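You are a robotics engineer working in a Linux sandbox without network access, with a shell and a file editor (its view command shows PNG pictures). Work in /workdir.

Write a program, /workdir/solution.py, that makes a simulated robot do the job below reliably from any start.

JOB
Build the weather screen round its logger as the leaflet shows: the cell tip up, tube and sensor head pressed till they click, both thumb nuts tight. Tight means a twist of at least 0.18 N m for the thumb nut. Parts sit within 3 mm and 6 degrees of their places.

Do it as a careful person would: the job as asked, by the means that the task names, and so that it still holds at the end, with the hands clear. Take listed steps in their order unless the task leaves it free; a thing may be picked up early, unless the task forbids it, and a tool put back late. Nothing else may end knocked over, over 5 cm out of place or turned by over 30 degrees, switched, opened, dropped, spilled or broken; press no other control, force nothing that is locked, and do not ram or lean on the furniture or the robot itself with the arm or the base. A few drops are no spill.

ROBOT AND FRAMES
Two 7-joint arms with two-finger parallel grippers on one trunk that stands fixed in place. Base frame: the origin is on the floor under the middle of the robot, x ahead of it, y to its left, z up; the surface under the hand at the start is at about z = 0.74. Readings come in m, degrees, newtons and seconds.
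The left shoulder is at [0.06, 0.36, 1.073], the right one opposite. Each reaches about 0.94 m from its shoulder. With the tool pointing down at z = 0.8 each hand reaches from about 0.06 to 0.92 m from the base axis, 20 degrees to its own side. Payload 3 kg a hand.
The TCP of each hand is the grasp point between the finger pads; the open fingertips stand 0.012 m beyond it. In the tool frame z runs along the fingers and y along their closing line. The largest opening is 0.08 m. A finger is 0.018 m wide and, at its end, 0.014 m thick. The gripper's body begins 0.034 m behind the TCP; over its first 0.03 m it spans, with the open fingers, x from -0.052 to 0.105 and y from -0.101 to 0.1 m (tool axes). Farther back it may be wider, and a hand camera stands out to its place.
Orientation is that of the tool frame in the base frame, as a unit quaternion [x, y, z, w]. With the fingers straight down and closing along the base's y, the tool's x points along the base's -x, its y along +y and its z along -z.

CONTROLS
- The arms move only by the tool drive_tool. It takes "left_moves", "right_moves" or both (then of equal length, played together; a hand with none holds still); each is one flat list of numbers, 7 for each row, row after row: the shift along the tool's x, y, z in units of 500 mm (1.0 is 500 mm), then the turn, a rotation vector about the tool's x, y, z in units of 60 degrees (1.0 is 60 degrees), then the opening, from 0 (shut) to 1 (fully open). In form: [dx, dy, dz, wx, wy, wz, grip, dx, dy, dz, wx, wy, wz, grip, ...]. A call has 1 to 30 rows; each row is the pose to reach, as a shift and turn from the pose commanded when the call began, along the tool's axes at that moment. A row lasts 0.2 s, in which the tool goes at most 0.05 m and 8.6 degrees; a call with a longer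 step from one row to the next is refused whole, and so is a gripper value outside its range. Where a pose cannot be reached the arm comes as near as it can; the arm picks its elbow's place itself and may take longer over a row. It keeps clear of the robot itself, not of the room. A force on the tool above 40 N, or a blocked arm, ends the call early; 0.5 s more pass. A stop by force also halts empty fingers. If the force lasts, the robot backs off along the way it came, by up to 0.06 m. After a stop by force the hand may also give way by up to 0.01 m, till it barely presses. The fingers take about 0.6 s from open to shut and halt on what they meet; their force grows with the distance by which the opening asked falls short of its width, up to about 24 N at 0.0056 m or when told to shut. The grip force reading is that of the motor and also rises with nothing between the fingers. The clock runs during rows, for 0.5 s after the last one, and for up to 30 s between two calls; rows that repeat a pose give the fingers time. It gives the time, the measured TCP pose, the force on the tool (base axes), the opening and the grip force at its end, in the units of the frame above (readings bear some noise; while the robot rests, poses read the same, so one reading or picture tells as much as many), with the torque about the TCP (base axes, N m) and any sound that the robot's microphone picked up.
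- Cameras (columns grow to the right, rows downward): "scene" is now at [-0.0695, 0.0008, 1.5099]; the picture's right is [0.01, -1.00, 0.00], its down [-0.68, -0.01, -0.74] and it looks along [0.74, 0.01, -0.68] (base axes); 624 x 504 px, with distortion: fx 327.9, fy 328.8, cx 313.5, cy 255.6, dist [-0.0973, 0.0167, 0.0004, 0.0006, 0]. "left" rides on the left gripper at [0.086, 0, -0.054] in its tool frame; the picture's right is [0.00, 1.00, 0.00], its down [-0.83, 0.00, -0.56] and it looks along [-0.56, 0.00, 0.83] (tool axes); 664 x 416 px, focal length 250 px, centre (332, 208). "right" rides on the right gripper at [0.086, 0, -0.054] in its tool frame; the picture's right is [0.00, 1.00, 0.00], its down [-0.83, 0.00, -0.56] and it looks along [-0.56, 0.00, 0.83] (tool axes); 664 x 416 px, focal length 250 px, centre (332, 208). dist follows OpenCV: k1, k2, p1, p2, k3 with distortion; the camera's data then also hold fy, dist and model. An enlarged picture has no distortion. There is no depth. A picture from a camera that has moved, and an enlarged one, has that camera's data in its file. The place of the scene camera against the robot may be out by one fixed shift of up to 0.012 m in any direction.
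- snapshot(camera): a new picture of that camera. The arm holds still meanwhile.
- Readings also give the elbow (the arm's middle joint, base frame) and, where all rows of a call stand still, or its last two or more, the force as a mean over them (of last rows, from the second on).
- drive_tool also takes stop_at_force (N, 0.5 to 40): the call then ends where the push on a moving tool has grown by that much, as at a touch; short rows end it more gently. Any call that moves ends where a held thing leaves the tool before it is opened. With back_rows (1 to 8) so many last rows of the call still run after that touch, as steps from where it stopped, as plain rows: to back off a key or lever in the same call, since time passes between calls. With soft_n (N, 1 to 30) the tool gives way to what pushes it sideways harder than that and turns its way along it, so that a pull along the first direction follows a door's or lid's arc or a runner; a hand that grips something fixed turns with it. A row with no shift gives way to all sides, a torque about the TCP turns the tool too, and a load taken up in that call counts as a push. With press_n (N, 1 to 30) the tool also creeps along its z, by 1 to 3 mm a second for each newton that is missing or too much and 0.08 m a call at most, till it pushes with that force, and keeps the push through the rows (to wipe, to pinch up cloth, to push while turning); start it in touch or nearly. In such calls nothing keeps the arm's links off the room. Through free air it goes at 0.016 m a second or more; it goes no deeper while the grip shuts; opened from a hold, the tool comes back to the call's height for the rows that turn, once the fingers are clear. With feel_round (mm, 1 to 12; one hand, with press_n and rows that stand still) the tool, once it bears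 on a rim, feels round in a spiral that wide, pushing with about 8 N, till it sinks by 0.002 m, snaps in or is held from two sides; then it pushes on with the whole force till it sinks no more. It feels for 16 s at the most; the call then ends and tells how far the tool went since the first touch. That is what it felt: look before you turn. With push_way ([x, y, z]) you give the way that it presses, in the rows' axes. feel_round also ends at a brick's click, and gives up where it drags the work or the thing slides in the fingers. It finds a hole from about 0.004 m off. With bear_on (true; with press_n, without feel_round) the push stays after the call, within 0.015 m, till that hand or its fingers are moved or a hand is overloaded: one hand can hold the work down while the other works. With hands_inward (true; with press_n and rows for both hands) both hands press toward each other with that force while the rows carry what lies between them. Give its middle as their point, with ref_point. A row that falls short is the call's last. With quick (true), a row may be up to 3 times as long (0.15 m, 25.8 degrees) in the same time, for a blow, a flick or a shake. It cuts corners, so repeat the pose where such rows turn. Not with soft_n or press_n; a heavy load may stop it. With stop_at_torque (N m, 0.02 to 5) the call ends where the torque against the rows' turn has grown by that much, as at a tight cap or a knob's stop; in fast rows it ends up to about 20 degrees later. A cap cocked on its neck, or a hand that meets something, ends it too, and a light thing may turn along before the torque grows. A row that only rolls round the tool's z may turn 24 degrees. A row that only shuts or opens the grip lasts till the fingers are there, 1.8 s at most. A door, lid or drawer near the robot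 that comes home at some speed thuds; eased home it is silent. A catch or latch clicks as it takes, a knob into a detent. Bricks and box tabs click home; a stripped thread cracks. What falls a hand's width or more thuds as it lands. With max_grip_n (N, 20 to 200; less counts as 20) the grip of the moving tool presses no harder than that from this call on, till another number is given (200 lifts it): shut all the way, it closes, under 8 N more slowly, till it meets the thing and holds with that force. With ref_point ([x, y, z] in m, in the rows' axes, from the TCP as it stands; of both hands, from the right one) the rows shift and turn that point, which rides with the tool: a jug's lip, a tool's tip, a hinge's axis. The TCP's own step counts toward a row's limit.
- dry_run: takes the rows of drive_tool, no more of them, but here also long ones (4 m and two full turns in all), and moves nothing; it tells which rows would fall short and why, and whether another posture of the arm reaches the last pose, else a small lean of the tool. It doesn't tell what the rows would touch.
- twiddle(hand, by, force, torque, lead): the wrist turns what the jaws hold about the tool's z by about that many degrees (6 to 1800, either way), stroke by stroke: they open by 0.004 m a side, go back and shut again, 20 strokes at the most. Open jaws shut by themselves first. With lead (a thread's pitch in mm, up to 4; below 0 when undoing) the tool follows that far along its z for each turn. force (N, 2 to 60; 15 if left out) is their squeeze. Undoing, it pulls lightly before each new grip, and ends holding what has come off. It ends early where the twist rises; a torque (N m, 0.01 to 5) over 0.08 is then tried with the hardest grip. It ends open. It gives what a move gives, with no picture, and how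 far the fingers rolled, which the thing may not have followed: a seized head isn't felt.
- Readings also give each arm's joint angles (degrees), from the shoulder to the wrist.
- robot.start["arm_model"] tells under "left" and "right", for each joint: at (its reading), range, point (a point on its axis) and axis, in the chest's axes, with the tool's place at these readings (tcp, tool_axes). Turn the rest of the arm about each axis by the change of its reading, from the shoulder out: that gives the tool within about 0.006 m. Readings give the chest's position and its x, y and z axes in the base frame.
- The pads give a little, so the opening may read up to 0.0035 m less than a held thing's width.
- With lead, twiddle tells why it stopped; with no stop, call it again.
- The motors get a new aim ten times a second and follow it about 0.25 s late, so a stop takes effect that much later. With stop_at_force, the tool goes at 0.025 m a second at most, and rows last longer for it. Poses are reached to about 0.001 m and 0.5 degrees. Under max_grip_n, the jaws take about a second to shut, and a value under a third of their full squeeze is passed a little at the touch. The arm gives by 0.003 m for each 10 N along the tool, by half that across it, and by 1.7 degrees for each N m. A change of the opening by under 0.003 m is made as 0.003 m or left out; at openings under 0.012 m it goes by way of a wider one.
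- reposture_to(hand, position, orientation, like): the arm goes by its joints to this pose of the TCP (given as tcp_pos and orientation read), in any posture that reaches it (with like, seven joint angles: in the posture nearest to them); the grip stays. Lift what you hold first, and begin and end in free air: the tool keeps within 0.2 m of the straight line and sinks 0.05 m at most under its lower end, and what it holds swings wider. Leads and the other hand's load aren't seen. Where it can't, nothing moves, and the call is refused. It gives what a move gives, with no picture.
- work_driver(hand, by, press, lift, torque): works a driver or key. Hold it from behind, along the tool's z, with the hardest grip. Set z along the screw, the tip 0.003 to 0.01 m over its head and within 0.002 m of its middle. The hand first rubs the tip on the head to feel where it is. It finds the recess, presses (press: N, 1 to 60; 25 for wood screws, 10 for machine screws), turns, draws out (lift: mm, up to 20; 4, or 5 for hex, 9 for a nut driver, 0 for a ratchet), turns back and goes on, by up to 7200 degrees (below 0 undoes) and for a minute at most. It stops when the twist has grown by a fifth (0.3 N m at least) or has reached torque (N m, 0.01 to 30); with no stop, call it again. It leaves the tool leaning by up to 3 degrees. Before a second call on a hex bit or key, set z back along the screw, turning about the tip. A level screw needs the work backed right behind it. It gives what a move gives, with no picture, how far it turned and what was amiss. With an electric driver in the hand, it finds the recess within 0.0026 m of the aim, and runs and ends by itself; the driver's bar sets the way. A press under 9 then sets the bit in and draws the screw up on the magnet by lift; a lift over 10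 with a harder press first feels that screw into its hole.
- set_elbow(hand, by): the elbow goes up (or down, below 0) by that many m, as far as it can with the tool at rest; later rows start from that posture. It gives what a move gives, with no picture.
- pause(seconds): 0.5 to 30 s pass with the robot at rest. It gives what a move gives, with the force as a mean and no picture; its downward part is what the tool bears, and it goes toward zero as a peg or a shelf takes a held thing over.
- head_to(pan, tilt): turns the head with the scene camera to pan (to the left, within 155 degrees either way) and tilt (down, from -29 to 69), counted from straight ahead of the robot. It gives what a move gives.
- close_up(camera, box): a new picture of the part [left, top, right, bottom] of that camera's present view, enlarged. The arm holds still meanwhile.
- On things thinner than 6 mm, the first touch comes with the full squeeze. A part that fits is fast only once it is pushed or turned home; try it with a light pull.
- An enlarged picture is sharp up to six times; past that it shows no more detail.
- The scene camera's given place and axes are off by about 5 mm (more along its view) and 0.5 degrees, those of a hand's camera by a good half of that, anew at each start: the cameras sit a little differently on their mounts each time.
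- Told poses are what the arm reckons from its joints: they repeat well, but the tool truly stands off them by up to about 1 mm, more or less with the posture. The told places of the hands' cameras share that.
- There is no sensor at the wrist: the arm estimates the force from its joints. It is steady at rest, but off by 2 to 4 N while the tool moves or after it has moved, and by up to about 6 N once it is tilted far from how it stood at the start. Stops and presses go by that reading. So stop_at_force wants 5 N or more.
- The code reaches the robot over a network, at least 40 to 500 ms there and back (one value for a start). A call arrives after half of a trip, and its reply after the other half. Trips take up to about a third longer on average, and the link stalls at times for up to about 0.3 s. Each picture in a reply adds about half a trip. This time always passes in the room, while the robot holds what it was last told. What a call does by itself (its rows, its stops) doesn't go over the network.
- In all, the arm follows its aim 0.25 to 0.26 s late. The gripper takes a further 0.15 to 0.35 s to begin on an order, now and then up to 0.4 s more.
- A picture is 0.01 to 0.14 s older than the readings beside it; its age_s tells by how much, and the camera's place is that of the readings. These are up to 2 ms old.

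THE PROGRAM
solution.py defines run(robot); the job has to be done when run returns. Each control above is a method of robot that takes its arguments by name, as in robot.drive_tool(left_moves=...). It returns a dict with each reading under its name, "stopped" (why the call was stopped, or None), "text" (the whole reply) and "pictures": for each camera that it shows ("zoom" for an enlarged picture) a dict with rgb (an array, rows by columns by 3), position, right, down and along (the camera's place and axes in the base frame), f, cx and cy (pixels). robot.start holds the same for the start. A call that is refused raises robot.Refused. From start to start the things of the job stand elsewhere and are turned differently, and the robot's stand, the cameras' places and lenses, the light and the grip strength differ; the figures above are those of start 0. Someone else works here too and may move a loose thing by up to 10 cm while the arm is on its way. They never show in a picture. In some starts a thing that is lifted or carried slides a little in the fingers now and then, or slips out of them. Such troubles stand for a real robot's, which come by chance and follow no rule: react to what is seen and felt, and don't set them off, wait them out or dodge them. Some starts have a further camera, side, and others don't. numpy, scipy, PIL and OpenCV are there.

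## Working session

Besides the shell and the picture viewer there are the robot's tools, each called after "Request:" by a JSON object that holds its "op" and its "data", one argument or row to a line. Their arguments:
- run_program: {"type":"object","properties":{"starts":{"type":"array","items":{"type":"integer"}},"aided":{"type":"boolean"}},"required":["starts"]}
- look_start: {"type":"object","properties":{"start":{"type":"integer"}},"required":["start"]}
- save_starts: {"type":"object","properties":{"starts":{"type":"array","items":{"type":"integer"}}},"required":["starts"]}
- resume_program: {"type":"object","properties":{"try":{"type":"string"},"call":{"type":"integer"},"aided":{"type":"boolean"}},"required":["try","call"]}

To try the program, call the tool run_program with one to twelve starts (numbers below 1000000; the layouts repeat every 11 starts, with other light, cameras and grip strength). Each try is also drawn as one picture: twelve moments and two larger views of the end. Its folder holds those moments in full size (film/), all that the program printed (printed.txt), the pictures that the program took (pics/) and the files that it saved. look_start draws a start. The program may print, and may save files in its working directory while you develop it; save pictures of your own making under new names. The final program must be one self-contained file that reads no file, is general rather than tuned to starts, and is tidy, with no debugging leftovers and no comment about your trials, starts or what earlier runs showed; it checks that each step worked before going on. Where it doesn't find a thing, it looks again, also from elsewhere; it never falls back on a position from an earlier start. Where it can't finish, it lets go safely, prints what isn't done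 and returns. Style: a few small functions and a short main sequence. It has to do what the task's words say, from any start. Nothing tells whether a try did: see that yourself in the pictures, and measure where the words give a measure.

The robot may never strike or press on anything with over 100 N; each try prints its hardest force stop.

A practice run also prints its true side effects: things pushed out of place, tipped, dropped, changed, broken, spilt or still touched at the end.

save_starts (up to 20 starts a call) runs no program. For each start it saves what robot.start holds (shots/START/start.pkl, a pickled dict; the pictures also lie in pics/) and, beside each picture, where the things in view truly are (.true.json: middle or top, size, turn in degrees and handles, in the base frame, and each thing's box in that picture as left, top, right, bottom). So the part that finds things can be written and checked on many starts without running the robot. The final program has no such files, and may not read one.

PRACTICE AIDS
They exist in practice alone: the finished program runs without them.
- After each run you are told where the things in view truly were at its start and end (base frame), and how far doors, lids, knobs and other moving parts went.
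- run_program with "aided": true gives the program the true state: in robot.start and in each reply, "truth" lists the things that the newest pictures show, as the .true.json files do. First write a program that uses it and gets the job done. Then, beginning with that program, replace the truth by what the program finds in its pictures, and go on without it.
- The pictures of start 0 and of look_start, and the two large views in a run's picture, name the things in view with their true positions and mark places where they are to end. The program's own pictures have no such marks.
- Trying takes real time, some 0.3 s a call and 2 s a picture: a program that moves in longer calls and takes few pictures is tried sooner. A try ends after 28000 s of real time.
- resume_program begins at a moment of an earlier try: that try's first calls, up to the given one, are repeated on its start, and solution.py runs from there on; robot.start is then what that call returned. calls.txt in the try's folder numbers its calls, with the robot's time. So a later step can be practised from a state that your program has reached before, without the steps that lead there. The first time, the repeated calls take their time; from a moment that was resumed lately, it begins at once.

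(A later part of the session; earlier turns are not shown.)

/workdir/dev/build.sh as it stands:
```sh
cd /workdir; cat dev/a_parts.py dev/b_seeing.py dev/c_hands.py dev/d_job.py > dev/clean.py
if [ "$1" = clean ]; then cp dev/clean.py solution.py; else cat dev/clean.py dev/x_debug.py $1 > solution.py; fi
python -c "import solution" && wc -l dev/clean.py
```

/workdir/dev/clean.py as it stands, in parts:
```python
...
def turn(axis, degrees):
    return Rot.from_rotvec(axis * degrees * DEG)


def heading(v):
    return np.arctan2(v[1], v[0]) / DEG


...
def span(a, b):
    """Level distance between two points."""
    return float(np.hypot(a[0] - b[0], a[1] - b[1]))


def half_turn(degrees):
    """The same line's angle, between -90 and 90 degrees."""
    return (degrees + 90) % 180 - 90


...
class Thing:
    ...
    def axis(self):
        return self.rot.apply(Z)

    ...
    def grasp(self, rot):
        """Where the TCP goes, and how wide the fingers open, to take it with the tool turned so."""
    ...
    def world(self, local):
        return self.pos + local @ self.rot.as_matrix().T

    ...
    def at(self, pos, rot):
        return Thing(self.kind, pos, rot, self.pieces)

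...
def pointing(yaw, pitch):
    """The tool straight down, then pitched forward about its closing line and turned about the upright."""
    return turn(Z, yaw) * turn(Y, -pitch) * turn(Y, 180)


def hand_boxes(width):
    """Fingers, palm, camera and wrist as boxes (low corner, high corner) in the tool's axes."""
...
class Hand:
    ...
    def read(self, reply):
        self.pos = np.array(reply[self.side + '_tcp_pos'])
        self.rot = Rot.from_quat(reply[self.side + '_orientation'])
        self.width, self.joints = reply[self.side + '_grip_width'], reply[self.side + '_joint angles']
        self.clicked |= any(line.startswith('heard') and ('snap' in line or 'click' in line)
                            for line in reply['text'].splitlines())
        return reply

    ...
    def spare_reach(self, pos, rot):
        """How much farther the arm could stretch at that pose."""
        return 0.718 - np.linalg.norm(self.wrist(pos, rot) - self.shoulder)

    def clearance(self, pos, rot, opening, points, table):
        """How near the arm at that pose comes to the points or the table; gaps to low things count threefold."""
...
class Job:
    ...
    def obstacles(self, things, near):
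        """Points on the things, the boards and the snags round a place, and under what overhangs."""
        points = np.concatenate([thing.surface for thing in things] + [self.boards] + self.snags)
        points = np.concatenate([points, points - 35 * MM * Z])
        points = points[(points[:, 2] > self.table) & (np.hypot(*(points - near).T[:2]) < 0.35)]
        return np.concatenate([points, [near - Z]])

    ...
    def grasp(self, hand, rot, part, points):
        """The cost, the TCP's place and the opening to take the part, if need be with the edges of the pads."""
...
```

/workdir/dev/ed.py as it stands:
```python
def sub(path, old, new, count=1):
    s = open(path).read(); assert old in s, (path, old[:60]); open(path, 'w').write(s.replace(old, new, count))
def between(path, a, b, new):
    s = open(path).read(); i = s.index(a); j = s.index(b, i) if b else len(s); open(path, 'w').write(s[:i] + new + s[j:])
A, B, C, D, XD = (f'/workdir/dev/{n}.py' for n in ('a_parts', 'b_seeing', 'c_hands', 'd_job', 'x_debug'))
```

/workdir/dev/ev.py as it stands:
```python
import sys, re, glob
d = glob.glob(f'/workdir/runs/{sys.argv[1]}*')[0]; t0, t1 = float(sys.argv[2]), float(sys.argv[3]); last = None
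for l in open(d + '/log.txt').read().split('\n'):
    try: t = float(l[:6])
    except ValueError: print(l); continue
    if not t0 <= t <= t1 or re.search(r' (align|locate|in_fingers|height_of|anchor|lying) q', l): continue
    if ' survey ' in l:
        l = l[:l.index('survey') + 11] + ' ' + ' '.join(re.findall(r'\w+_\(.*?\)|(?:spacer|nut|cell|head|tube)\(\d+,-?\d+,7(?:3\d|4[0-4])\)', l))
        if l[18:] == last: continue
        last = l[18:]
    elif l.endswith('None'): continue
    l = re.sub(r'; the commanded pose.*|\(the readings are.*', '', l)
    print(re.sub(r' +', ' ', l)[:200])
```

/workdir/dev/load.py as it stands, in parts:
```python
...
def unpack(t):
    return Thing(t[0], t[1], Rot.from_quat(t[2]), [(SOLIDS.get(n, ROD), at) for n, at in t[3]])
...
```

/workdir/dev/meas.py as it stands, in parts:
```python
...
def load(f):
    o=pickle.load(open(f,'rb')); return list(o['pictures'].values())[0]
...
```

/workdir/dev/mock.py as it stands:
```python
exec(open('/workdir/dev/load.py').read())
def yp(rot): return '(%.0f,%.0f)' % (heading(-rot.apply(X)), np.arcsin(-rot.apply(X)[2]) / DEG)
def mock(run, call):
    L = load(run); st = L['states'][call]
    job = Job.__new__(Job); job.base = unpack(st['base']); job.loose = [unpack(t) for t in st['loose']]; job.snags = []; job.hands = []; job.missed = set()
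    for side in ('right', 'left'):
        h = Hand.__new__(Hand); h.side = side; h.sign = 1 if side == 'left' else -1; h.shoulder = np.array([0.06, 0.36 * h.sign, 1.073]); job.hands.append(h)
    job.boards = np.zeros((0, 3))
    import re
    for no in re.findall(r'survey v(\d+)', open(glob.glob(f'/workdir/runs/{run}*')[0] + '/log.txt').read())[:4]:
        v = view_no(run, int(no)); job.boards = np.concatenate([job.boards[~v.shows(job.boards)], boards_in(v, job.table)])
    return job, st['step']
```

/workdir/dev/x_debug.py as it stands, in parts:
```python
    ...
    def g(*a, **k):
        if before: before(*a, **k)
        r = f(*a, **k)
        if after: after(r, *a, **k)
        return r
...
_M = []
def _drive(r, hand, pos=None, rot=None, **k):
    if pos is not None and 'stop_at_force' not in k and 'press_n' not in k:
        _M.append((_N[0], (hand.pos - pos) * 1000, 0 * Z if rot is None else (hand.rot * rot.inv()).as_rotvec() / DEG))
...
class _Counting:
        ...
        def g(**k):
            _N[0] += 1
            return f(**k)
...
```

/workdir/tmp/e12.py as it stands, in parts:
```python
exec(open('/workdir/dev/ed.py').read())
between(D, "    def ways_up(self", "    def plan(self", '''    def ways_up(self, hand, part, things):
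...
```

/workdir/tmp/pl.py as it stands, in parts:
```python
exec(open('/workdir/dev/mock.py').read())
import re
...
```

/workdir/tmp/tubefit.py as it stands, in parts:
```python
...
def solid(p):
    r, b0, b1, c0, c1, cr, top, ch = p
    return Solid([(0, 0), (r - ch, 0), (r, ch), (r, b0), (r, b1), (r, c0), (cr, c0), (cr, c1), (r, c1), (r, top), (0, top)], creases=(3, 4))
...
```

Request:
{"op": "run_program", "data": {
  "starts": [56,58,59,60,61,64],
  "aided": true
}}

```text
start 56: the program ran to its end; ended at 3 s after 1 calls; force stops 0; side effects: none; picture: runs/036_start56/film.png
truly, at the start (base frame, m): screen base middle [0.779, -0.007, 0.808], turned -94.0 degrees; louvre ring middle [0.675, 0.17, 0.752], turned -82.0 degrees; louvre ring middle [0.659, 0.363, 0.752], turned -94.0 degrees; louvre ring middle [0.866, 0.173, 0.752], turned -73.0 degrees; louvre ring middle [0.826, 0.351, 0.752], turned -78.0 degrees; screen roof middle [0.807, -0.199, 0.759], turned -79.0 degrees; spacer middle [0.633, -0.134, 0.757], turned -94.0 degrees; spacer middle [0.63, -0.184, 0.757], turned -94.0 degrees; spacer middle [0.626, -0.234, 0.757], turned -94.0 degrees; spacer middle [0.622, -0.284, 0.757], turned -94.0 degrees; spacer middle [0.618, -0.334, 0.757], turned -94.0 degrees; spacer middle [0.683, -0.138, 0.757], turned -94.0 degrees; spacer middle [0.679, -0.188, 0.757], turned -94.0 degrees; spacer middle [0.676, -0.238, 0.757], turned -94.0 degrees; spacer middle [0.672, -0.288, 0.757], turned -94.0 degrees; spacer middle [0.668, -0.337, 0.757], turned -94.0 degrees
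truly, at the end (base frame, m): screen base middle [0.779, -0.007, 0.808], turned -94.0 degrees; louvre ring middle [0.675, 0.17, 0.752], turned -82.0 degrees; louvre ring middle [0.659, 0.363, 0.752], turned -94.0 degrees; louvre ring middle [0.866, 0.173, 0.752], turned -73.0 degrees; louvre ring middle [0.826, 0.351, 0.752], turned -78.0 degrees; screen roof middle [0.807, -0.199, 0.759], turned -79.0 degrees; spacer middle [0.633, -0.134, 0.757], turned -94.0 degrees; spacer middle [0.63, -0.184, 0.757], turned -94.0 degrees; spacer middle [0.626, -0.234, 0.757], turned -94.0 degrees; spacer middle [0.622, -0.284, 0.757], turned -94.0 degrees; spacer middle [0.618, -0.334, 0.757], turned -94.0 degrees; spacer middle [0.683, -0.138, 0.757], turned -94.0 degrees; spacer middle [0.679, -0.188, 0.757], turned -94.0 degrees; spacer middle [0.676, -0.238, 0.757], turned -94.0 degrees; spacer middle [0.672, -0.288, 0.757], turned -94.0 degrees; spacer middle [0.668, -0.337, 0.757], turned -94.0 degrees
n=6 * MM)
    ~~~~~~~~~^^^^^^^^^^^^^^^^^^^^^^^^^^^^^^^^^^^^^^^^^^^^^^^^^^^^^^^
  File "solution.py", line 1205, in g
    r = f(*a, **k)
  File "solution.py", line 701, in move
    if self.drive(pos, rot, (12 if downward else 45) * MM, rest=2)['stopped']:
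       ~~~~~~~~~~^^^^^^^^^^^^^^^^^^^^^^^^^^^^^^^^^^^^^^^^^^^^^^^^^
  File "solution.py", line 1206, in g
    if after: after(r, *a, **k)
              ~~~~~^^^^^^^^^^^^
TypeError: _drive() takes from 2 to 4 positional arguments but 5 were given

cpu 0 []

start 58: the program ran to its end; ended at 2 s after 1 calls; force stops 0; side effects: none; picture: runs/036_start58/film.png
truly, at the start (base frame, m): screen base middle [0.77, -0.018, 0.808], turned -96.0 degrees; louvre ring middle [0.649, 0.16, 0.752], turned -82.0 degrees; louvre ring middle [0.669, 0.332, 0.752], turned -102.0 degrees; louvre ring middle [0.839, 0.166, 0.752], turned -78.0 degrees; louvre ring middle [0.856, 0.367, 0.752], turned -94.0 degrees; screen roof middle [0.848, -0.204, 0.759], turned -90.0 degrees; spacer middle [0.643, -0.163, 0.757], turned -100.0 degrees; spacer middle [0.634, -0.212, 0.757], turned -100.0 degrees; spacer middle [0.625, -0.262, 0.757], turned -100.0 degrees; spacer middle [0.616, -0.311, 0.757], turned -100.0 degrees; spacer middle [0.607, -0.36, 0.757], turned -100.0 degrees; spacer middle [0.693, -0.172, 0.757], turned -100.0 degrees; spacer middle [0.684, -0.221, 0.757], turned -100.0 degrees; spacer middle [0.675, -0.271, 0.757], turned -100.0 degrees; spacer middle [0.666, -0.32, 0.757], turned -100.0 degrees; spacer middle [0.657, -0.369, 0.757], turned -100.0 degrees
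truly, at the end (base frame, m): screen base middle [0.77, -0.018, 0.808], turned -96.0 degrees; louvre ring middle [0.649, 0.16, 0.752], turned -82.0 degrees; louvre ring middle [0.669, 0.332, 0.752], turned -102.0 degrees; louvre ring middle [0.839, 0.166, 0.752], turned -78.0 degrees; louvre ring middle [0.856, 0.367, 0.752], turned -94.0 degrees; screen roof middle [0.848, -0.204, 0.759], turned -90.0 degrees; spacer middle [0.643, -0.163, 0.757], turned -100.0 degrees; spacer middle [0.634, -0.212, 0.757], turned -100.0 degrees; spacer middle [0.625, -0.262, 0.757], turned -100.0 degrees; spacer middle [0.616, -0.311, 0.757], turned -100.0 degrees; spacer middle [0.607, -0.36, 0.757], turned -100.0 degrees; spacer middle [0.693, -0.172, 0.757], turned -100.0 degrees; spacer middle [0.684, -0.221, 0.757], turned -100.0 degrees; spacer middle [0.675, -0.271, 0.757], turned -100.0 degrees; spacer middle [0.666, -0.32, 0.757], turned -100.0 degrees; spacer middle [0.657, -0.369, 0.757], turned -100.0 degrees
n=6 * MM)
    ~~~~~~~~~^^^^^^^^^^^^^^^^^^^^^^^^^^^^^^^^^^^^^^^^^^^^^^^^^^^^^^^
  File "solution.py", line 1205, in g
    r = f(*a, **k)
  File "solution.py", line 701, in move
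    if self.drive(pos, rot, (12 if downward else 45) * MM, rest=2)['stopped']:
       ~~~~~~~~~~^^^^^^^^^^^^^^^^^^^^^^^^^^^^^^^^^^^^^^^^^^^^^^^^^
  File "solution.py", line 1206, in g
    if after: after(r, *a, **k)
              ~~~~~^^^^^^^^^^^^
TypeError: _drive() takes from 2 to 4 positional arguments but 5 were given

cpu 0 []

start 59: the program ran to its end; ended at 2 s after 1 calls; force stops 0; side effects: none; picture: runs/036_start59/film.png
truly, at the start (base frame, m): screen base middle [0.744, -0.012, 0.808], turned -79.0 degrees; louvre ring middle [0.647, 0.179, 0.752], turned -88.0 degrees; louvre ring middle [0.668, 0.364, 0.752], turned -122.0 degrees; louvre ring middle [0.835, 0.158, 0.752], turned -89.0 degrees; louvre ring middle [0.877, 0.33, 0.752], turned -103.0 degrees; screen roof middle [0.846, -0.205, 0.759], turned -105.0 degrees; spacer middle [0.625, -0.188, 0.757], turned -85.0 degrees; spacer middle [0.629, -0.238, 0.757], turned -85.0 degrees; spacer middle [0.634, -0.288, 0.757], turned -85.0 degrees; spacer middle [0.639, -0.337, 0.757], turned -85.0 degrees; spacer middle [0.643, -0.387, 0.757], turned -85.0 degrees; spacer middle [0.675, -0.183, 0.757], turned -85.0 degrees; spacer middle [0.679, -0.233, 0.757], turned -85.0 degrees; spacer middle [0.684, -0.283, 0.757], turned -85.0 degrees; spacer middle [0.688, -0.333, 0.757], turned -85.0 degrees; spacer middle [0.693, -0.383, 0.757], turned -85.0 degrees
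truly, at the end (base frame, m): screen base middle [0.744, -0.012, 0.808], turned -79.0 degrees; louvre ring middle [0.647, 0.179, 0.752], turned -88.0 degrees; louvre ring middle [0.668, 0.364, 0.752], turned -122.0 degrees; louvre ring middle [0.835, 0.158, 0.752], turned -89.0 degrees; louvre ring middle [0.877, 0.33, 0.752], turned -103.0 degrees; screen roof middle [0.846, -0.205, 0.759], turned -105.0 degrees; spacer middle [0.625, -0.188, 0.757], turned -85.0 degrees; spacer middle [0.629, -0.238, 0.757], turned -85.0 degrees; spacer middle [0.634, -0.288, 0.757], turned -85.0 degrees; spacer middle [0.639, -0.337, 0.757], turned -85.0 degrees; spacer middle [0.643, -0.387, 0.757], turned -85.0 degrees; spacer middle [0.675, -0.183, 0.757], turned -85.0 degrees; spacer middle [0.679, -0.233, 0.757], turned -85.0 degrees; spacer middle [0.684, -0.283, 0.757], turned -85.0 degrees; spacer middle [0.688, -0.333, 0.757], turned -85.0 degrees; spacer middle [0.693, -0.383, 0.757], turned -85.0 degrees
n=6 * MM)
    ~~~~~~~~~^^^^^^^^^^^^^^^^^^^^^^^^^^^^^^^^^^^^^^^^^^^^^^^^^^^^^^^
  File "solution.py", line 1205, in g
    r = f(*a, **k)
  File "solution.py", line 701, in move
    if self.drive(pos, rot, (12 if downward else 45) * MM, rest=2)['stopped']:
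       ~~~~~~~~~~^^^^^^^^^^^^^^^^^^^^^^^^^^^^^^^^^^^^^^^^^^^^^^^^^
  File "solution.py", line 1206, in g
    if after: after(r, *a, **k)
              ~~~~~^^^^^^^^^^^^
TypeError: _drive() takes from 2 to 4 positional arguments but 5 were given

cpu 0 []

start 60: the program ran to its end; ended at 3 s after 1 calls; force stops 0; side effects: none; picture: runs/036_start60/film.png
truly, at the start (base frame, m): screen base middle [0.746, -0.008, 0.808], turned -89.0 degrees; louvre ring middle [0.658, 0.168, 0.752], turned -76.0 degrees; louvre ring middle [0.673, 0.34, 0.752], turned -93.0 degrees; louvre ring middle [0.84, 0.164, 0.752], turned -75.0 degrees; louvre ring middle [0.868, 0.375, 0.752], turned -79.0 degrees; screen roof middle [0.791, -0.255, 0.759], turned -90.0 degrees; spacer middle [0.617, -0.209, 0.757], turned -91.0 degrees; spacer middle [0.616, -0.259, 0.757], turned -91.0 degrees; spacer middle [0.615, -0.309, 0.757], turned -91.0 degrees; spacer middle [0.614, -0.359, 0.757], turned -91.0 degrees; spacer middle [0.613, -0.409, 0.757], turned -91.0 degrees; spacer middle [0.667, -0.21, 0.757], turned -91.0 degrees; spacer middle [0.666, -0.26, 0.757], turned -91.0 degrees; spacer middle [0.665, -0.31, 0.757], turned -91.0 degrees; spacer middle [0.664, -0.36, 0.757], turned -91.0 degrees; spacer middle [0.663, -0.41, 0.757], turned -91.0 degrees
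truly, at the end (base frame, m): screen base middle [0.746, -0.008, 0.808], turned -89.0 degrees; louvre ring middle [0.658, 0.168, 0.752], turned -76.0 degrees; louvre ring middle [0.673, 0.34, 0.752], turned -93.0 degrees; louvre ring middle [0.84, 0.164, 0.752], turned -75.0 degrees; louvre ring middle [0.868, 0.375, 0.752], turned -79.0 degrees; screen roof middle [0.791, -0.255, 0.759], turned -90.0 degrees; spacer middle [0.617, -0.209, 0.757], turned -91.0 degrees; spacer middle [0.616, -0.259, 0.757], turned -91.0 degrees; spacer middle [0.615, -0.309, 0.757], turned -91.0 degrees; spacer middle [0.614, -0.359, 0.757], turned -91.0 degrees; spacer middle [0.613, -0.409, 0.757], turned -91.0 degrees; spacer middle [0.667, -0.21, 0.757], turned -91.0 degrees; spacer middle [0.666, -0.26, 0.757], turned -91.0 degrees; spacer middle [0.665, -0.31, 0.757], turned -91.0 degrees; spacer middle [0.664, -0.36, 0.757], turned -91.0 degrees; spacer middle [0.663, -0.41, 0.757], turned -91.0 degrees
n=6 * MM)
    ~~~~~~~~~^^^^^^^^^^^^^^^^^^^^^^^^^^^^^^^^^^^^^^^^^^^^^^^^^^^^^^^
  File "solution.py", line 1205, in g
    r = f(*a, **k)
  File "solution.py", line 701, in move
    if self.drive(pos, rot, (12 if downward else 45) * MM, rest=2)['stopped']:
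       ~~~~~~~~~~^^^^^^^^^^^^^^^^^^^^^^^^^^^^^^^^^^^^^^^^^^^^^^^^^
  File "solution.py", line 1206, in g
    if after: after(r, *a, **k)
              ~~~~~^^^^^^^^^^^^
TypeError: _drive() takes from 2 to 4 positional arguments but 5 were given

cpu 0 []

start 61: the program ran to its end; ended at 2 s after 1 calls; force stops 0; side effects: none; picture: runs/036_start61/film.png
truly, at the start (base frame, m): screen base middle [0.788, -0.02, 0.808], turned -79.0 degrees; louvre ring middle [0.667, 0.161, 0.752], turned -81.0 degrees; louvre ring middle [0.666, 0.337, 0.752], turned -98.0 degrees; louvre ring middle [0.845, 0.17, 0.752], turned -70.0 degrees; louvre ring middle [0.826, 0.366, 0.752], turned -83.0 degrees; screen roof middle [0.808, -0.203, 0.759], turned -77.0 degrees; spacer middle [0.607, -0.129, 0.757], turned -88.0 degrees; spacer middle [0.609, -0.179, 0.757], turned -88.0 degrees; spacer middle [0.611, -0.229, 0.757], turned -88.0 degrees; spacer middle [0.613, -0.279, 0.757], turned -88.0 degrees; spacer middle [0.615, -0.329, 0.757], turned -88.0 degrees; spacer middle [0.657, -0.127, 0.757], turned -88.0 degrees; spacer middle [0.659, -0.177, 0.757], turned -88.0 degrees; spacer middle [0.661, -0.227, 0.757], turned -88.0 degrees; spacer middle [0.663, -0.277, 0.757], turned -88.0 degrees; spacer middle [0.665, -0.327, 0.757], turned -88.0 degrees
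truly, at the end (base frame, m): screen base middle [0.788, -0.02, 0.808], turned -79.0 degrees; louvre ring middle [0.667, 0.161, 0.752], turned -81.0 degrees; louvre ring middle [0.666, 0.337, 0.752], turned -98.0 degrees; louvre ring middle [0.845, 0.17, 0.752], turned -70.0 degrees; louvre ring middle [0.826, 0.366, 0.752], turned -83.0 degrees; screen roof middle [0.808, -0.203, 0.759], turned -77.0 degrees; spacer middle [0.607, -0.129, 0.757], turned -88.0 degrees; spacer middle [0.609, -0.179, 0.757], turned -88.0 degrees; spacer middle [0.611, -0.229, 0.757], turned -88.0 degrees; spacer middle [0.613, -0.279, 0.757], turned -88.0 degrees; spacer middle [0.615, -0.329, 0.757], turned -88.0 degrees; spacer middle [0.657, -0.127, 0.757], turned -88.0 degrees; spacer middle [0.659, -0.177, 0.757], turned -88.0 degrees; spacer middle [0.661, -0.227, 0.757], turned -88.0 degrees; spacer middle [0.663, -0.277, 0.757], turned -88.0 degrees; spacer middle [0.665, -0.327, 0.757], turned -88.0 degrees
n=6 * MM)
    ~~~~~~~~~^^^^^^^^^^^^^^^^^^^^^^^^^^^^^^^^^^^^^^^^^^^^^^^^^^^^^^^
  File "solution.py", line 1205, in g
    r = f(*a, **k)
  File "solution.py", line 701, in move
    if self.drive(pos, rot, (12 if downward else 45) * MM, rest=2)['stopped']:
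       ~~~~~~~~~~^^^^^^^^^^^^^^^^^^^^^^^^^^^^^^^^^^^^^^^^^^^^^^^^^
  File "solution.py", line 1206, in g
    if after: after(r, *a, **k)
              ~~~~~^^^^^^^^^^^^
TypeError: _drive() takes from 2 to 4 positional arguments but 5 were given

cpu 0 []

start 64: the program ran to its end; ended at 3 s after 1 calls; force stops 0; side effects: none; picture: runs/036_start64/film.png
truly, at the start (base frame, m): screen base middle [0.754, -0.026, 0.808], turned -102.0 degrees; louvre ring middle [0.671, 0.173, 0.752], turned -92.0 degrees; louvre ring middle [0.656, 0.35, 0.752], turned -105.0 degrees; louvre ring middle [0.839, 0.171, 0.752], turned -69.0 degrees; louvre ring middle [0.85, 0.378, 0.752], turned -101.0 degrees; screen roof middle [0.913, -0.172, 0.759], turned -89.0 degrees; spacer middle [0.646, -0.2, 0.757], turned -100.0 degrees; spacer middle [0.638, -0.25, 0.757], turned -100.0 degrees; spacer middle [0.63, -0.299, 0.757], turned -100.0 degrees; spacer middle [0.621, -0.348, 0.757], turned -100.0 degrees; spacer middle [0.613, -0.398, 0.757], turned -100.0 degrees; spacer middle [0.695, -0.209, 0.757], turned -100.0 degrees; spacer middle [0.687, -0.258, 0.757], turned -100.0 degrees; spacer middle [0.679, -0.307, 0.757], turned -100.0 degrees; spacer middle [0.671, -0.357, 0.757], turned -100.0 degrees; spacer middle [0.662, -0.406, 0.757], turned -100.0 degrees
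truly, at the end (base frame, m): screen base middle [0.754, -0.026, 0.808], turned -102.0 degrees; louvre ring middle [0.671, 0.173, 0.752], turned -92.0 degrees; louvre ring middle [0.656, 0.35, 0.752], turned -105.0 degrees; louvre ring middle [0.839, 0.171, 0.752], turned -69.0 degrees; louvre ring middle [0.85, 0.378, 0.752], turned -101.0 degrees; screen roof middle [0.913, -0.172, 0.759], turned -89.0 degrees; spacer middle [0.646, -0.2, 0.757], turned -100.0 degrees; spacer middle [0.638, -0.25, 0.757], turned -100.0 degrees; spacer middle [0.63, -0.299, 0.757], turned -100.0 degrees; spacer middle [0.621, -0.348, 0.757], turned -100.0 degrees; spacer middle [0.613, -0.398, 0.757], turned -100.0 degrees; spacer middle [0.695, -0.209, 0.757], turned -100.0 degrees; spacer middle [0.687, -0.258, 0.757], turned -100.0 degrees; spacer middle [0.679, -0.307, 0.757], turned -100.0 degrees; spacer middle [0.671, -0.357, 0.757], turned -100.0 degrees; spacer middle [0.662, -0.406, 0.757], turned -100.0 degrees
n=6 * MM)
    ~~~~~~~~~^^^^^^^^^^^^^^^^^^^^^^^^^^^^^^^^^^^^^^^^^^^^^^^^^^^^^^^
  File "solution.py", line 1205, in g
    r = f(*a, **k)
  File "solution.py", line 701, in move
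    if self.drive(pos, rot, (12 if downward else 45) * MM, rest=2)['stopped']:
       ~~~~~~~~~~^^^^^^^^^^^^^^^^^^^^^^^^^^^^^^^^^^^^^^^^^^^^^^^^^
  File "solution.py", line 1206, in g
    if after: after(r, *a, **k)
              ~~~~~^^^^^^^^^^^^
TypeError: _drive() takes from 2 to 4 positional arguments but 5 were given

cpu 0 []
```

```bash
cd /workdir && python - <<'E'
exec(open('dev/ed.py').read())
sub(XD, 'def _drive(r, hand, pos=None, rot=None, **k):', 'def _drive(r, hand, pos=None, rot=None, *a, **k):')
E
sh dev/build.sh dev/r4.py
```

```text
1190 dev/clean.py
```

Request:
{"op": "run_program", "data": {
  "starts": [58,59],
  "aided": true
}}

```text
start 58: the program ran to its end; ended at 694 s after 279 calls; force stops 0; side effects: none; picture: runs/037_start58/film.png
truly, at the start (base frame, m): screen base middle [0.77, -0.018, 0.808], turned -96.0 degrees; louvre ring middle [0.649, 0.16, 0.752], turned -82.0 degrees; louvre ring middle [0.669, 0.332, 0.752], turned -102.0 degrees; louvre ring middle [0.839, 0.166, 0.752], turned -78.0 degrees; louvre ring middle [0.856, 0.367, 0.752], turned -94.0 degrees; screen roof middle [0.848, -0.204, 0.759], turned -90.0 degrees; spacer middle [0.643, -0.163, 0.757], turned -100.0 degrees; spacer middle [0.634, -0.212, 0.757], turned -100.0 degrees; spacer middle [0.625, -0.262, 0.757], turned -100.0 degrees; spacer middle [0.616, -0.311, 0.757], turned -100.0 degrees; spacer middle [0.607, -0.36, 0.757], turned -100.0 degrees; spacer middle [0.693, -0.172, 0.757], turned -100.0 degrees; spacer middle [0.684, -0.221, 0.757], turned -100.0 degrees; spacer middle [0.675, -0.271, 0.757], turned -100.0 degrees; spacer middle [0.666, -0.32, 0.757], turned -100.0 degrees; spacer middle [0.657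, -0.369, 0.757], turned -100.0 degrees
truly, at the end (base frame, m): screen base middle [0.77, -0.018, 0.808], turned -96.0 degrees; louvre ring middle [0.649, 0.16, 0.752], turned -82.0 degrees; louvre ring middle [0.669, 0.332, 0.752], turned -102.0 degrees; louvre ring middle [0.839, 0.166, 0.752], turned -78.0 degrees; louvre ring middle [0.856, 0.367, 0.752], turned -94.0 degrees; screen roof middle [0.848, -0.204, 0.759], turned -90.0 degrees; spacer middle [0.713, -0.068, 0.761], turned -95.0 degrees; spacer middle [0.634, -0.212, 0.757], turned -100.0 degrees; spacer middle [0.625, -0.262, 0.757], turned -100.0 degrees; spacer middle [0.616, -0.311, 0.757], turned -100.0 degrees; spacer middle [0.607, -0.36, 0.757], turned -100.0 degrees; spacer middle [0.734, -0.286, 0.746], turned 30.0 degrees; spacer middle [0.684, -0.221, 0.757], turned -100.0 degrees; spacer middle [0.675, -0.271, 0.757], turned -100.0 degrees; spacer middle [0.666, -0.32, 0.757], turned -100.0 degrees; spacer middle [0.657, -0.369, 0.757], turned -100.0 degrees
lost spacer
lost spacer
lost nut
cpu 259 ['SETBACK no spacer was found within reach call 135', 'SETBACK no spacer was found within reach call 206', 'SETBACK no nut was found within reach call 277']

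start 59: the program ran to its end; ended at 1250 s after 564 calls; force stops 0; side effects: none; picture: runs/037_start59/film.png
truly, at the start (base frame, m): screen base middle [0.744, -0.012, 0.808], turned -79.0 degrees; louvre ring middle [0.647, 0.179, 0.752], turned -88.0 degrees; louvre ring middle [0.668, 0.364, 0.752], turned -122.0 degrees; louvre ring middle [0.835, 0.158, 0.752], turned -89.0 degrees; louvre ring middle [0.877, 0.33, 0.752], turned -103.0 degrees; screen roof middle [0.846, -0.205, 0.759], turned -105.0 degrees; spacer middle [0.625, -0.188, 0.757], turned -85.0 degrees; spacer middle [0.629, -0.238, 0.757], turned -85.0 degrees; spacer middle [0.634, -0.288, 0.757], turned -85.0 degrees; spacer middle [0.639, -0.337, 0.757], turned -85.0 degrees; spacer middle [0.643, -0.387, 0.757], turned -85.0 degrees; spacer middle [0.675, -0.183, 0.757], turned -85.0 degrees; spacer middle [0.679, -0.233, 0.757], turned -85.0 degrees; spacer middle [0.684, -0.283, 0.757], turned -85.0 degrees; spacer middle [0.688, -0.333, 0.757], turned -85.0 degrees; spacer middle [0.693, -0.383, 0.757], turned -85.0 degrees
truly, at the end (base frame, m): screen base middle [0.744, -0.012, 0.808], turned -79.0 degrees; louvre ring middle [0.647, 0.179, 0.752], turned -88.0 degrees; louvre ring middle [0.668, 0.364, 0.752], turned -122.0 degrees; louvre ring middle [0.835, 0.158, 0.752], turned -89.0 degrees; louvre ring middle [0.877, 0.33, 0.752], turned -103.0 degrees; screen roof middle [0.849, -0.199, 0.759], turned -104.0 degrees; spacer middle [0.752, -0.055, 0.779], turned -102.0 degrees; spacer middle [0.634, -0.236, 0.757], turned -86.0 degrees; spacer middle [0.637, -0.286, 0.757], turned -86.0 degrees; spacer middle [0.64, -0.336, 0.757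], turned -86.0 degrees; spacer middle [0.644, -0.386, 0.757], turned -86.0 degrees; spacer middle [0.735, 0.03, 0.779], turned 135.0 degrees; spacer middle [0.684, -0.233, 0.757], turned -86.0 degrees; spacer middle [0.687, -0.283, 0.757], turned -86.0 degrees; spacer middle [0.69, -0.333, 0.757], turned -86.0 degrees; spacer middle [0.694, -0.383, 0.757], turned -86.0 degrees
ok spacer 0
ok spacer 0
failed nut
cpu 256 ['SETBACK the nut would not stand call 312', 'SETBACK the nut would not stand call 438', 'SETBACK the nut would not stand call 562']
```

```bash
cd /workdir && python dev/ev.py 037_start58 40 700 | cut -c1-170 | head -60; echo; python dev/ev.py 037_start59 40 760 | grep -v ' fit' | cut -c1-170 | head -90
```

```text
 53.3 calibrated left [ 0.3 0.3 3.8 -4.7 -3.4 -1.5] base [770. -16.9 740.1] tilt [0. 0.] yaw -96.4 [-8.5 0. 4.4]
 57.0 survey v13 
 60.9 plan spacer [ 692.3 -171.5 749.2] tilt [0. 0.] yaw 0.0 ('right', '(-0,10)', '(-0,10)')
 65.4 wound left [ 67.3 -3.5 -48.4 135. 15.2 28.6 -39.8]
 67.5 unwound left [ 35.9 -2.4 -17.1 134.7 18.7 29.2 -42.4]
 73.1 fit8 v[15] standing q=0.89 spacer [ 692.1 -172. 750.5] tilt [0. 0.] yaw 0.0
 76.4 lower 17.4 -> 17.5
 83.1 #53 right [724.8 -93.1 906.6] w 39.8 F [0.4, -0.5, -0.9] ['heard: thud']
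 83.1 DROP spacer [724.8 -93.1 906.6]
 128.5 STEP 0 Step(kind='spacer', x=-43, mouth=136.5, leave=96.5, home=31.0) call 71 q3 [-22, -10]
 128.5 plan spacer [ 704.1 -276. 749. ] tilt [0. 0.] yaw 0.0 ('right', '(-0,15)', '(-0,15)')
 134.4 fit20 v[22] standing q=0.19 spacer [ 694.1 -276.4 749.1] tilt [0. 0.] yaw 0.0
 134.4 plan spacer [ 714.3 -273.1 749.5] tilt [-54.9 -15.9] yaw -173.6 ('right', '(-8,14)', False)
 141.7 fit22 v[23] standing q=0.15 spacer [ 702.2 -272.6 742.7] tilt [0. 0.] yaw 0.0
 146.1 lower 24.4 -> 23.8
 152.4 set_down [ 740. -300. 755.1] (-60,-35) axis [-62.6 27.8 72.9]
 163.5 #88 right [ 740.7 -299. 754.2] w 12.2 F [0.0, -0.2, -0.8] ["stopped in row 15 (right hand): the force on the tool changed by as much as was asked
 163.5 lower 22.0 -> 15.6
 170.2 survey v25 spacer_(739,-292,744)
 176.3 survey v26 spacer_(740,-292,744)
 295.5 SETBACK no spacer was found within reach call 135
 295.5 plan spacer [ 644.8 -163.3 748.4] tilt [0. 0.] yaw 0.0 ('right', '(-0,10)', '(-0,10)')
 312.5 fit47 v[40] standing q=0.89 spacer [ 643.5 -163.1 750.3] tilt [0. 0.] yaw 0.0
 315.8 lower 16.1 -> 16.5
 322.9 #146 right [708.8 -69.2 907. ] w 39.8 F [0.3, 0.0, -1.0] ['heard: thud']
 322.9 DROP spacer [708.8 -69.2 907. ]
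 335.0 wound right [ 77. -7.8 -62.1 136.4 8.9 28.9 -39.1]
 337.2 unwound right [ 26.3 -3.6 -11.3 135.9 20.7 30.4 -47.5]
 371.5 STEP 0 Step(kind='spacer', x=-43, mouth=136.5, leave=96.5, home=31.0) call 165 q3 [-2, -1]
 374.1 survey v47 spacer_(739,-292,745)
 486.4 SETBACK no spacer was found within reach call 206
 486.4 plan nut [ 860.3 -391.4 748. ] tilt [0. 0.] yaw 0.0 ('right', '(-40,20)', '(-0,20)')
 502.8 fit79 v[61] standing q=0.81 nut [ 860.3 -393. 749.5] tilt [0. 0.] yaw 0.0
 506.1 lower 17.4 -> 17.7
 513.1 #217 right [ 815.5 -173.7 905.2] w 39.6 F [0.8, -1.4, -0.3] ['heard: thud']
 513.1 DROP nut [ 815.5 -173.7 905.2]
 530.4 survey v64 spacer_(740,-293,745)
 563.5 survey v68 spacer_(739,-293,745)
 682.1 SETBACK no nut was found within reach call 277

 50.9 calibrated left [ 1.9 -0.1 -0.9 1.3 0.9 -3.4] base [744.7 -12.7 740.1] tilt [0. 0.] yaw -79.2 [-7.8 0. 3.3]
 54.6 survey v13 
 58.7 plan spacer [ 675.5 -184.1 749. ] tilt [0. 0.] yaw 0.0 ('right', '(-0,15)', '(-0,15)')
 63.3 wound left [ 72.6 -10.8 -54. 140. 3.1 26.8 -30.9]
 65.2 unwound left [ 34.8 -6.5 -15.6 139.5 17.1 28. -40.9]
 67.6 wound right [ 88.8 -24.9 -73.7 140.2 -24.2 30. -13.8]
 69.8 unwound right [ 38.9 -8.1 -22.4 140.7 15.9 28.4 -42.2]
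 78.7 lower 17.7 -> 18.4
 83.6 DROP spacer [ 674.6 -185.1 840. ]
 101.0 survey v18 spacer_(662,-177,755)
 130.0 STEP 0 Step(kind='spacer', x=-43, mouth=136.5, leave=96.5, home=31.0) call 71 q3 [-29, -6]
 130.0 plan spacer [ 661.8 -177.3 754.8] tilt [-8.7 56.6] yaw -81.4 ('right', '(-81,14)', False)
 143.1 lower 19.9 -> 17.6
 150.8 set_down [ 620. -100. 757.6] (-90,-40) axis [-1.6 59.7 80.2]
 162.5 #85 right [620.8 -99.5 758.9] w 12.2 F [0.7, 1.0, 2.4] ["stopped in row 14 (right hand): the force on the tool changed by as much as was asked
 162.5 lower 22.0 -> 14.3
 170.4 survey v24 spacer(622,-106,740)
 170.4 plan spacer [ 621.6 -106.3 739.8] tilt [0. 0.] yaw 0.0 ('right', '(-0,15)', '(-0,15)')
 183.7 lower 16.4 -> 17.0
 191.0 sight: shift [ 1.5 -0.8 -0.4] in base [-42.8 1.6 147.8] dyaw 79.2 w 12.2
 194.7 lower 8.9 -> 8.7
 197.9 lower 35.2 -> 35.3
 200.6 plan spacer [ 632.2 -187.8 748.4] tilt [0. 0.] yaw 0.0 ('right', '(-0,10)', '(-0,10)')
 210.9 lower 15.7 -> 15.6
 217.6 #118 right [ 692.3 -121.1 906.1] w 40.5 F [-1.2, -0.1, -1.7] ['heard: thud']
 217.6 DROP spacer [ 692.3 -121.1 906.1]
 235.0 survey v31 spacer(693,-121,740)
 263.9 STEP 1 Step(kind='spacer', x=43, mouth=136.5, leave=96.5, home=31.0) call 136 q3 [-15, 3]
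 263.9 plan spacer [ 693.5 -121. 739.7] tilt [0. 0.] yaw 0.0 ('right', '(16,15)', '(-0,15)')
 273.1 lower 16.7 -> 16.9
 280.2 sight: shift [ 1.2 -0.9 0. ] in base [ 44. 0.9 148.8] dyaw 62.9 w 12.9
 284.1 lower 9.1 -> 9.1
 287.3 lower 35.0 -> 34.9
 289.6 plan nut [ 840.1 -356. 747.9] tilt [0. 0.] yaw 0.0 ('right', '(-8,15)', '(-0,15)')
 299.9 lower 18.4 -> 18.4
 306.4 #164 right [ 822.9 -290.3 906.1] w 39.8 F [-1.3, -0.5, 0.6] ['heard: thud']
 306.4 DROP nut [ 822.9 -290.3 906.1]
 323.7 survey v41 nut_(722,-153,747)
 331.4 survey v42 nut_(722,-152,746)
 359.0 survey v45 nut_(723,-153,747)
 378.1 survey v47 nut_(722,-152,745)
 399.0 survey v49 nut_(723,-154,743)
 408.8 survey v50 nut_(720,-151,749)
 418.1 survey v51 nut_(721,-154,751)
 418.1 plan nut [ 720.9 -153.6 751.1] tilt [ 52.6 -22.2] yaw -22.7 ('right', '(-23,-26)', False)
 433.5 #208 right [ 745.6 -164.3 755.4] w 37.4 F [-2.3, 0.8, -1.0] ["stopped in row 13 (right hand): the force on the tool changed by as much as was asked
 433.5 lower 35.3 -> 31.1
 440.3 set_down [ 620. -100. 769.6] (-0,30) axis [38.8 -2.6 92.1]
 450.2 #216 right [ 620.4 -100.6 770.3] w 24.5 F [2.0, -0.7, 0.8] ["stopped in row 14 (right hand): the force on the tool changed by as much as was asked
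 450.2 lower 22.0 -> 14.3
 456.3 survey v54 nut_(673,-99,776)
 456.3 plan nut [673. -99.4 775.6] tilt [1.2 0.2] yaw 11.6 ('right', '(11,-2)', False)
 471.6 lower 44.2 -> 42.6
 477.7 set_down [ 620. -100. 756.8] (-60,-40) axis [-30.7 53.6 -78.6]
 488.9 #234 right [ 620.8 -100.1 756.8] w 23.8 F [-1.1, 1.0, 0.3] ["stopped in row 15 (right hand): the force on the tool changed by as much as was asked
 488.9 lower 22.0 -> 14.9
 496.1 survey v57 nut_(613,-83,775)
 496.1 plan nut [613.1 -82.6 775.5] tilt [0.9 0.8] yaw -0.5 ('right', '(41,-2)', False)
 512.9 lower 44.5 -> 42.5
 518.8 set_down [ 620. -100. 757.4] (-60,-40) axis [-31. 52.2 -79.5]
 529.9 #252 right [621.1 -99.2 757.7] w 24.1 F [-0.4, 0.6, 0.3] ["stopped in row 14 (right hand): the force on the tool changed by as much as was asked
 529.9 lower 22.0 -> 14.8
 537.2 survey v60 nut_(611,-85,776)
 537.2 plan nut [611.2 -85. 776.1] tilt [0.9 0.6] yaw -0.1 ('right', '(35,-10)', False)
 553.8 #262 right [611.8 -84.7 754. ] w 37.4 F [-1.8, 1.2, 0.2] ["stopped in row 17 (right hand): the force on the tool changed by as much as was asked
 553.8 lower 45.3 -> 42.7
 559.7 set_down [ 620. -100. 758.4] (-0,25) axis [ 58.3 0.6 -81.2]
 569.7 #270 right [ 620.6 -100. 759.4] w 24.1 F [0.6, -1.7, 2.0] ["stopped in row 14 (right hand): the force on the tool changed by as much as was asked
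 569.7 lower 22.0 -> 14.4
 575.6 survey v63 nut_(637,-101,776)
 575.6 plan nut [ 637.4 -101.2 775.7] tilt [1.9 0.6] yaw 15.3 ('right', '(18,-2)', False)
 591.6 lower 44.4 -> 43.0
 597.6 set_down [ 620. -100. 756.6] (-60,-40) axis [-30.5 52.9 -79.2]
 608.7 #289 right [621.2 -99.6 757.2] w 24.1 F [-0.3, -0.2, -0.2] ["stopped in row 15 (right hand): the force on the tool changed by as much as was asked
 608.7 lower 22.0 -> 14.3
 616.1 survey v66 nut_(614,-85,776)
 616.1 plan nut [614.4 -85.1 775.6] tilt [0.6 0.9] yaw 18.1 ('right', '(56,-2)', False)
 632.8 lower 44.6 -> 43.1
 639.2 set_down [ 620. -100. 757.1] (-60,-40) axis [-30.8 52.6 -79.3]
 650.5 #307 right [ 621. -100. 757.8] w 24.1 F [-0.5, 0.7, 0.7] ["stopped in row 15 (right hand): the force on the tool changed by as much as was asked
 650.5 lower 22.0 -> 14.3
 657.8 survey v69 nut_(607,-83,776)
 657.8 SETBACK the nut would not stand call 312
 707.5 plan nut [607.1 -82.9 775.6] tilt [1.3 0.4] yaw 14.7 ('right', '(19,-2)', False)
 718.9 lower 44.6 -> 42.0
 724.8 set_down [ 620. -100. 757.2] (-60,-40) axis [-29.9 54.5 -78.3]
 736.1 #343 right [620.7 -99.1 756.8] w 23.8 F [-2.0, 1.6, 0.9] ["stopped in row 15 (right hand): the force on the tool changed by as much as was asked
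 736.1 lower 22.0 -> 15.1
 743.5 survey v78 nut_(611,-84,776)
 743.5 plan nut [611.4 -83.8 775.6] tilt [1. 0.5] yaw 13.8 ('right', '(26,-2)', False)
```

View /workdir/runs/037_start58/film.png

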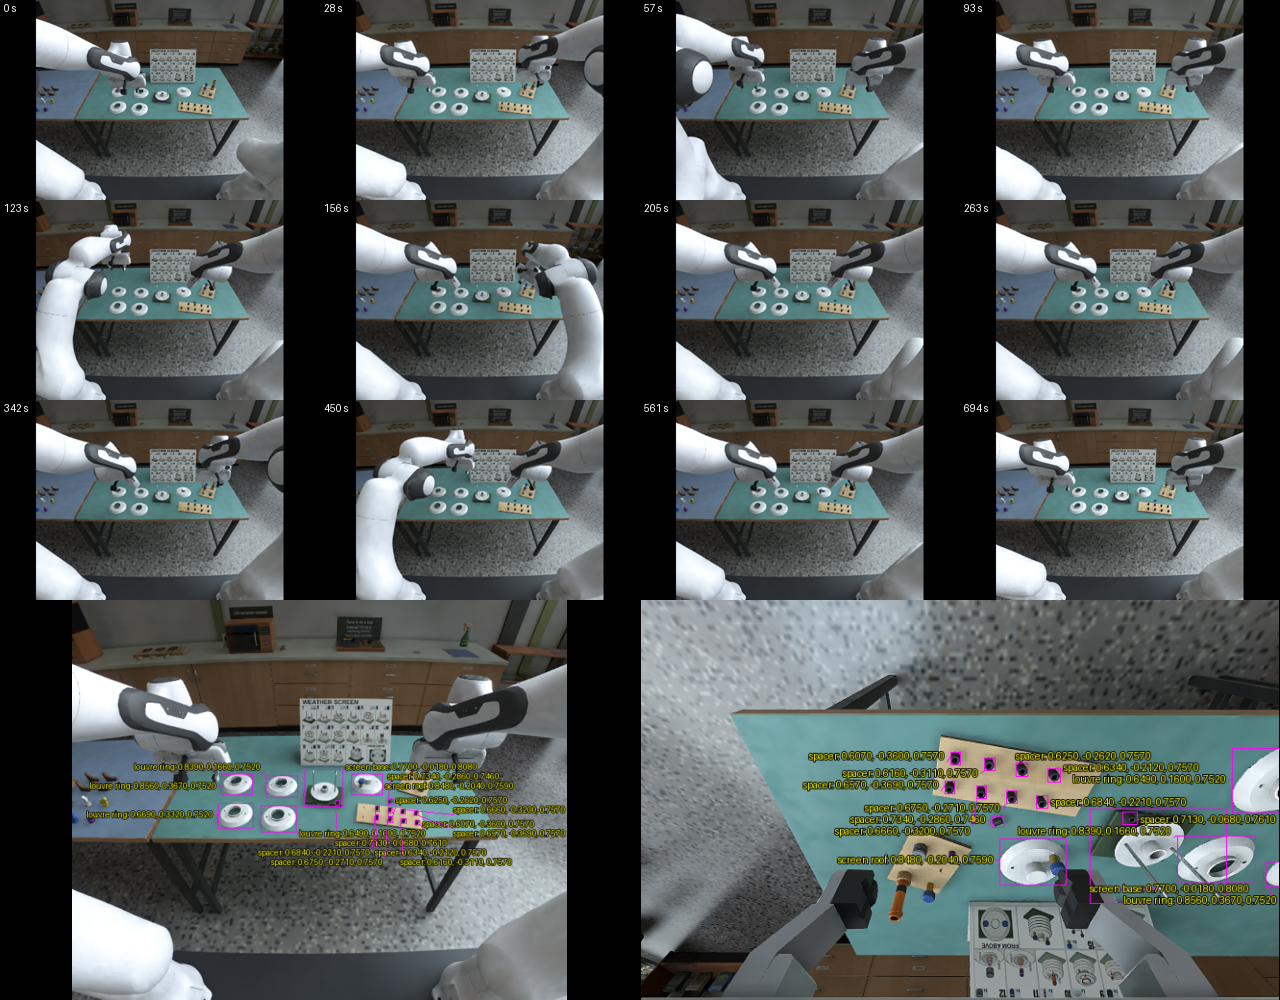

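```bash
cd /workdir && grep -n "plan spacer" runs/037_start58/log.txt | sed -n 3,30p | grep -v "tilt \[0. 0.\]" | head -5; cat > tmp/t2.py <<'E'
exec(open('/workdir/dev/mock.py').read())
job, k = mock('037_start58', 165)
L = load('037_start58')
f = [f for f in L['fits'] if f['why']=='toppled' and abs(f['thing'][1][0]-0.735)<0.02][0]
part = unpack(f['thing']); print(part.pos, part.axis, part.middle)
if part.axis[0] > 0: part = part.at(part.world(part.solid.height * Z), part.rot * turn(X, 180))
print([(t.kind, (t.pos*1000).round()) for t in job.loose if span(t.pos, part.pos) < 0.17])
pts = job.obstacles(job.loose + [job.base], part.pos); hand = job.hands[0]
for aside in (0, 24, -24, 90):
  for pitch in (-10, -2, 6, 14, 22):
    rot = pointing(half_turn(heading(part.axis) + aside), pitch); pos, op = part.grasp(rot)
    low, high = hand_boxes(op).transpose(1, 2, 0)[..., None]
    local = rot.inv().apply(pts - pos).T[:, None]; g = np.maximum(low - local, local - high).max(0); i, j = np.unravel_index(g.argmin(), g.shape)
    print(yp(rot), 'reach %.0f' % (hand.spare_reach(pos, rot)*1000), 'room %.0f' % (hand.clearance(pos, rot, op, pts, job.table)*1000), 'box', i, (pts[j]*1000).round())
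E
python tmp/t2.py
```

```text
41: 134.4  plan spacer [ 714.3 -273.1  749.5] tilt [-54.9 -15.9] yaw -173.6 ('right', '(-8,14)', False)
52: 170.2  plan spacer [ 739.  -292.5  744.3] tilt [-30.2  48.3] yaw 117.4 None
55: 176.3  plan spacer [ 739.6 -292.3  744.2] tilt [-31.8  47.1] yaw 116.3 None
58: 185.5  plan spacer [ 739.6 -292.3  744.2] tilt [-31.8  47.1] yaw 116.3 None
65: 194.8  plan spacer [ 739.6 -292.3  744.2] tilt [-31.8  47.1] yaw 116.3 None
[ 0.7 -0.3  0.7] [ 0.5 -0.8 -0.1] [ 0.7 -0.3  0.7]
[('spacer', array([ 684., -220.,  748.])), ('spacer', array([ 740., -292.,  744.])), ('spacer', array([ 626., -261.,  749.])), ('spacer', array([ 635., -211.,  749.])), ('spacer', array([ 675., -270.,  748.])), ('spacer', array([ 658., -369.,  748.])), ('spacer', array([ 608., -360.,  749.])), ('spacer', array([ 667., -319.,  748.])), ('spacer', array([ 617., -310.,  749.])), ('nut', array([ 861., -393.,  748.])), ('head', array([ 797., -428.,  750.])), ('roof', array([ 848., -202.,  739.])), ('cell', array([ 811., -368.,  748.]))]
(-58,-10) reach 103 room -2 box 1 [ 746. -288.  744.]
(-58,-2) reach 115 room 0 box 1 [ 746. -288.  744.]
(-58,6) reach 126 room -1 box 0 [ 746. -288.  744.]
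(-58,14) reach 134 room -2 box 9 [ 681. -215.  764.]
(-58,22) reach 141 room -8 box 9 [ 681. -215.  764.]
(-34,-10) reach 93 room -2 box 0 [ 737. -275.  746.]
(-34,-2) reach 114 room 0 box 0 [ 737. -275.  746.]
(-34,6) reach 133 room -1 box 0 [ 737. -275.  746.]
(-34,14) reach 150 room -2 box 9 [ 640. -216.  764.]
(-34,22) reach 163 room -8 box 9 [ 679. -224.  764.]
(-82,-10) reach 114 room -2 box 0 [ 746. -288.  744.]
(-82,-2) reach 116 room 0 box 0 [ 746. -288.  744.]
(-82,6) reach 116 room -1 box 0 [ 746. -288.  744.]
(-82,14) reach 115 room -2 box 0 [ 746. -288.  744.]
(-82,22) reach 112 room -8 box 9 [ 716. -175.  749.]
(32,-10) reach 85 room -2 box 4 [ 739. -293.  750.]
(32,-2) reach 110 room 0 box 4 [ 739. -293.  750.]
(32,6) reach 133 room -1 box 4 [ 739. -293.  750.]
(32,14) reach 153 room -2 box 9 [ 655. -362.  764.]
(32,22) reach 168 room -8 box 9 [ 661. -323.  764.]
```

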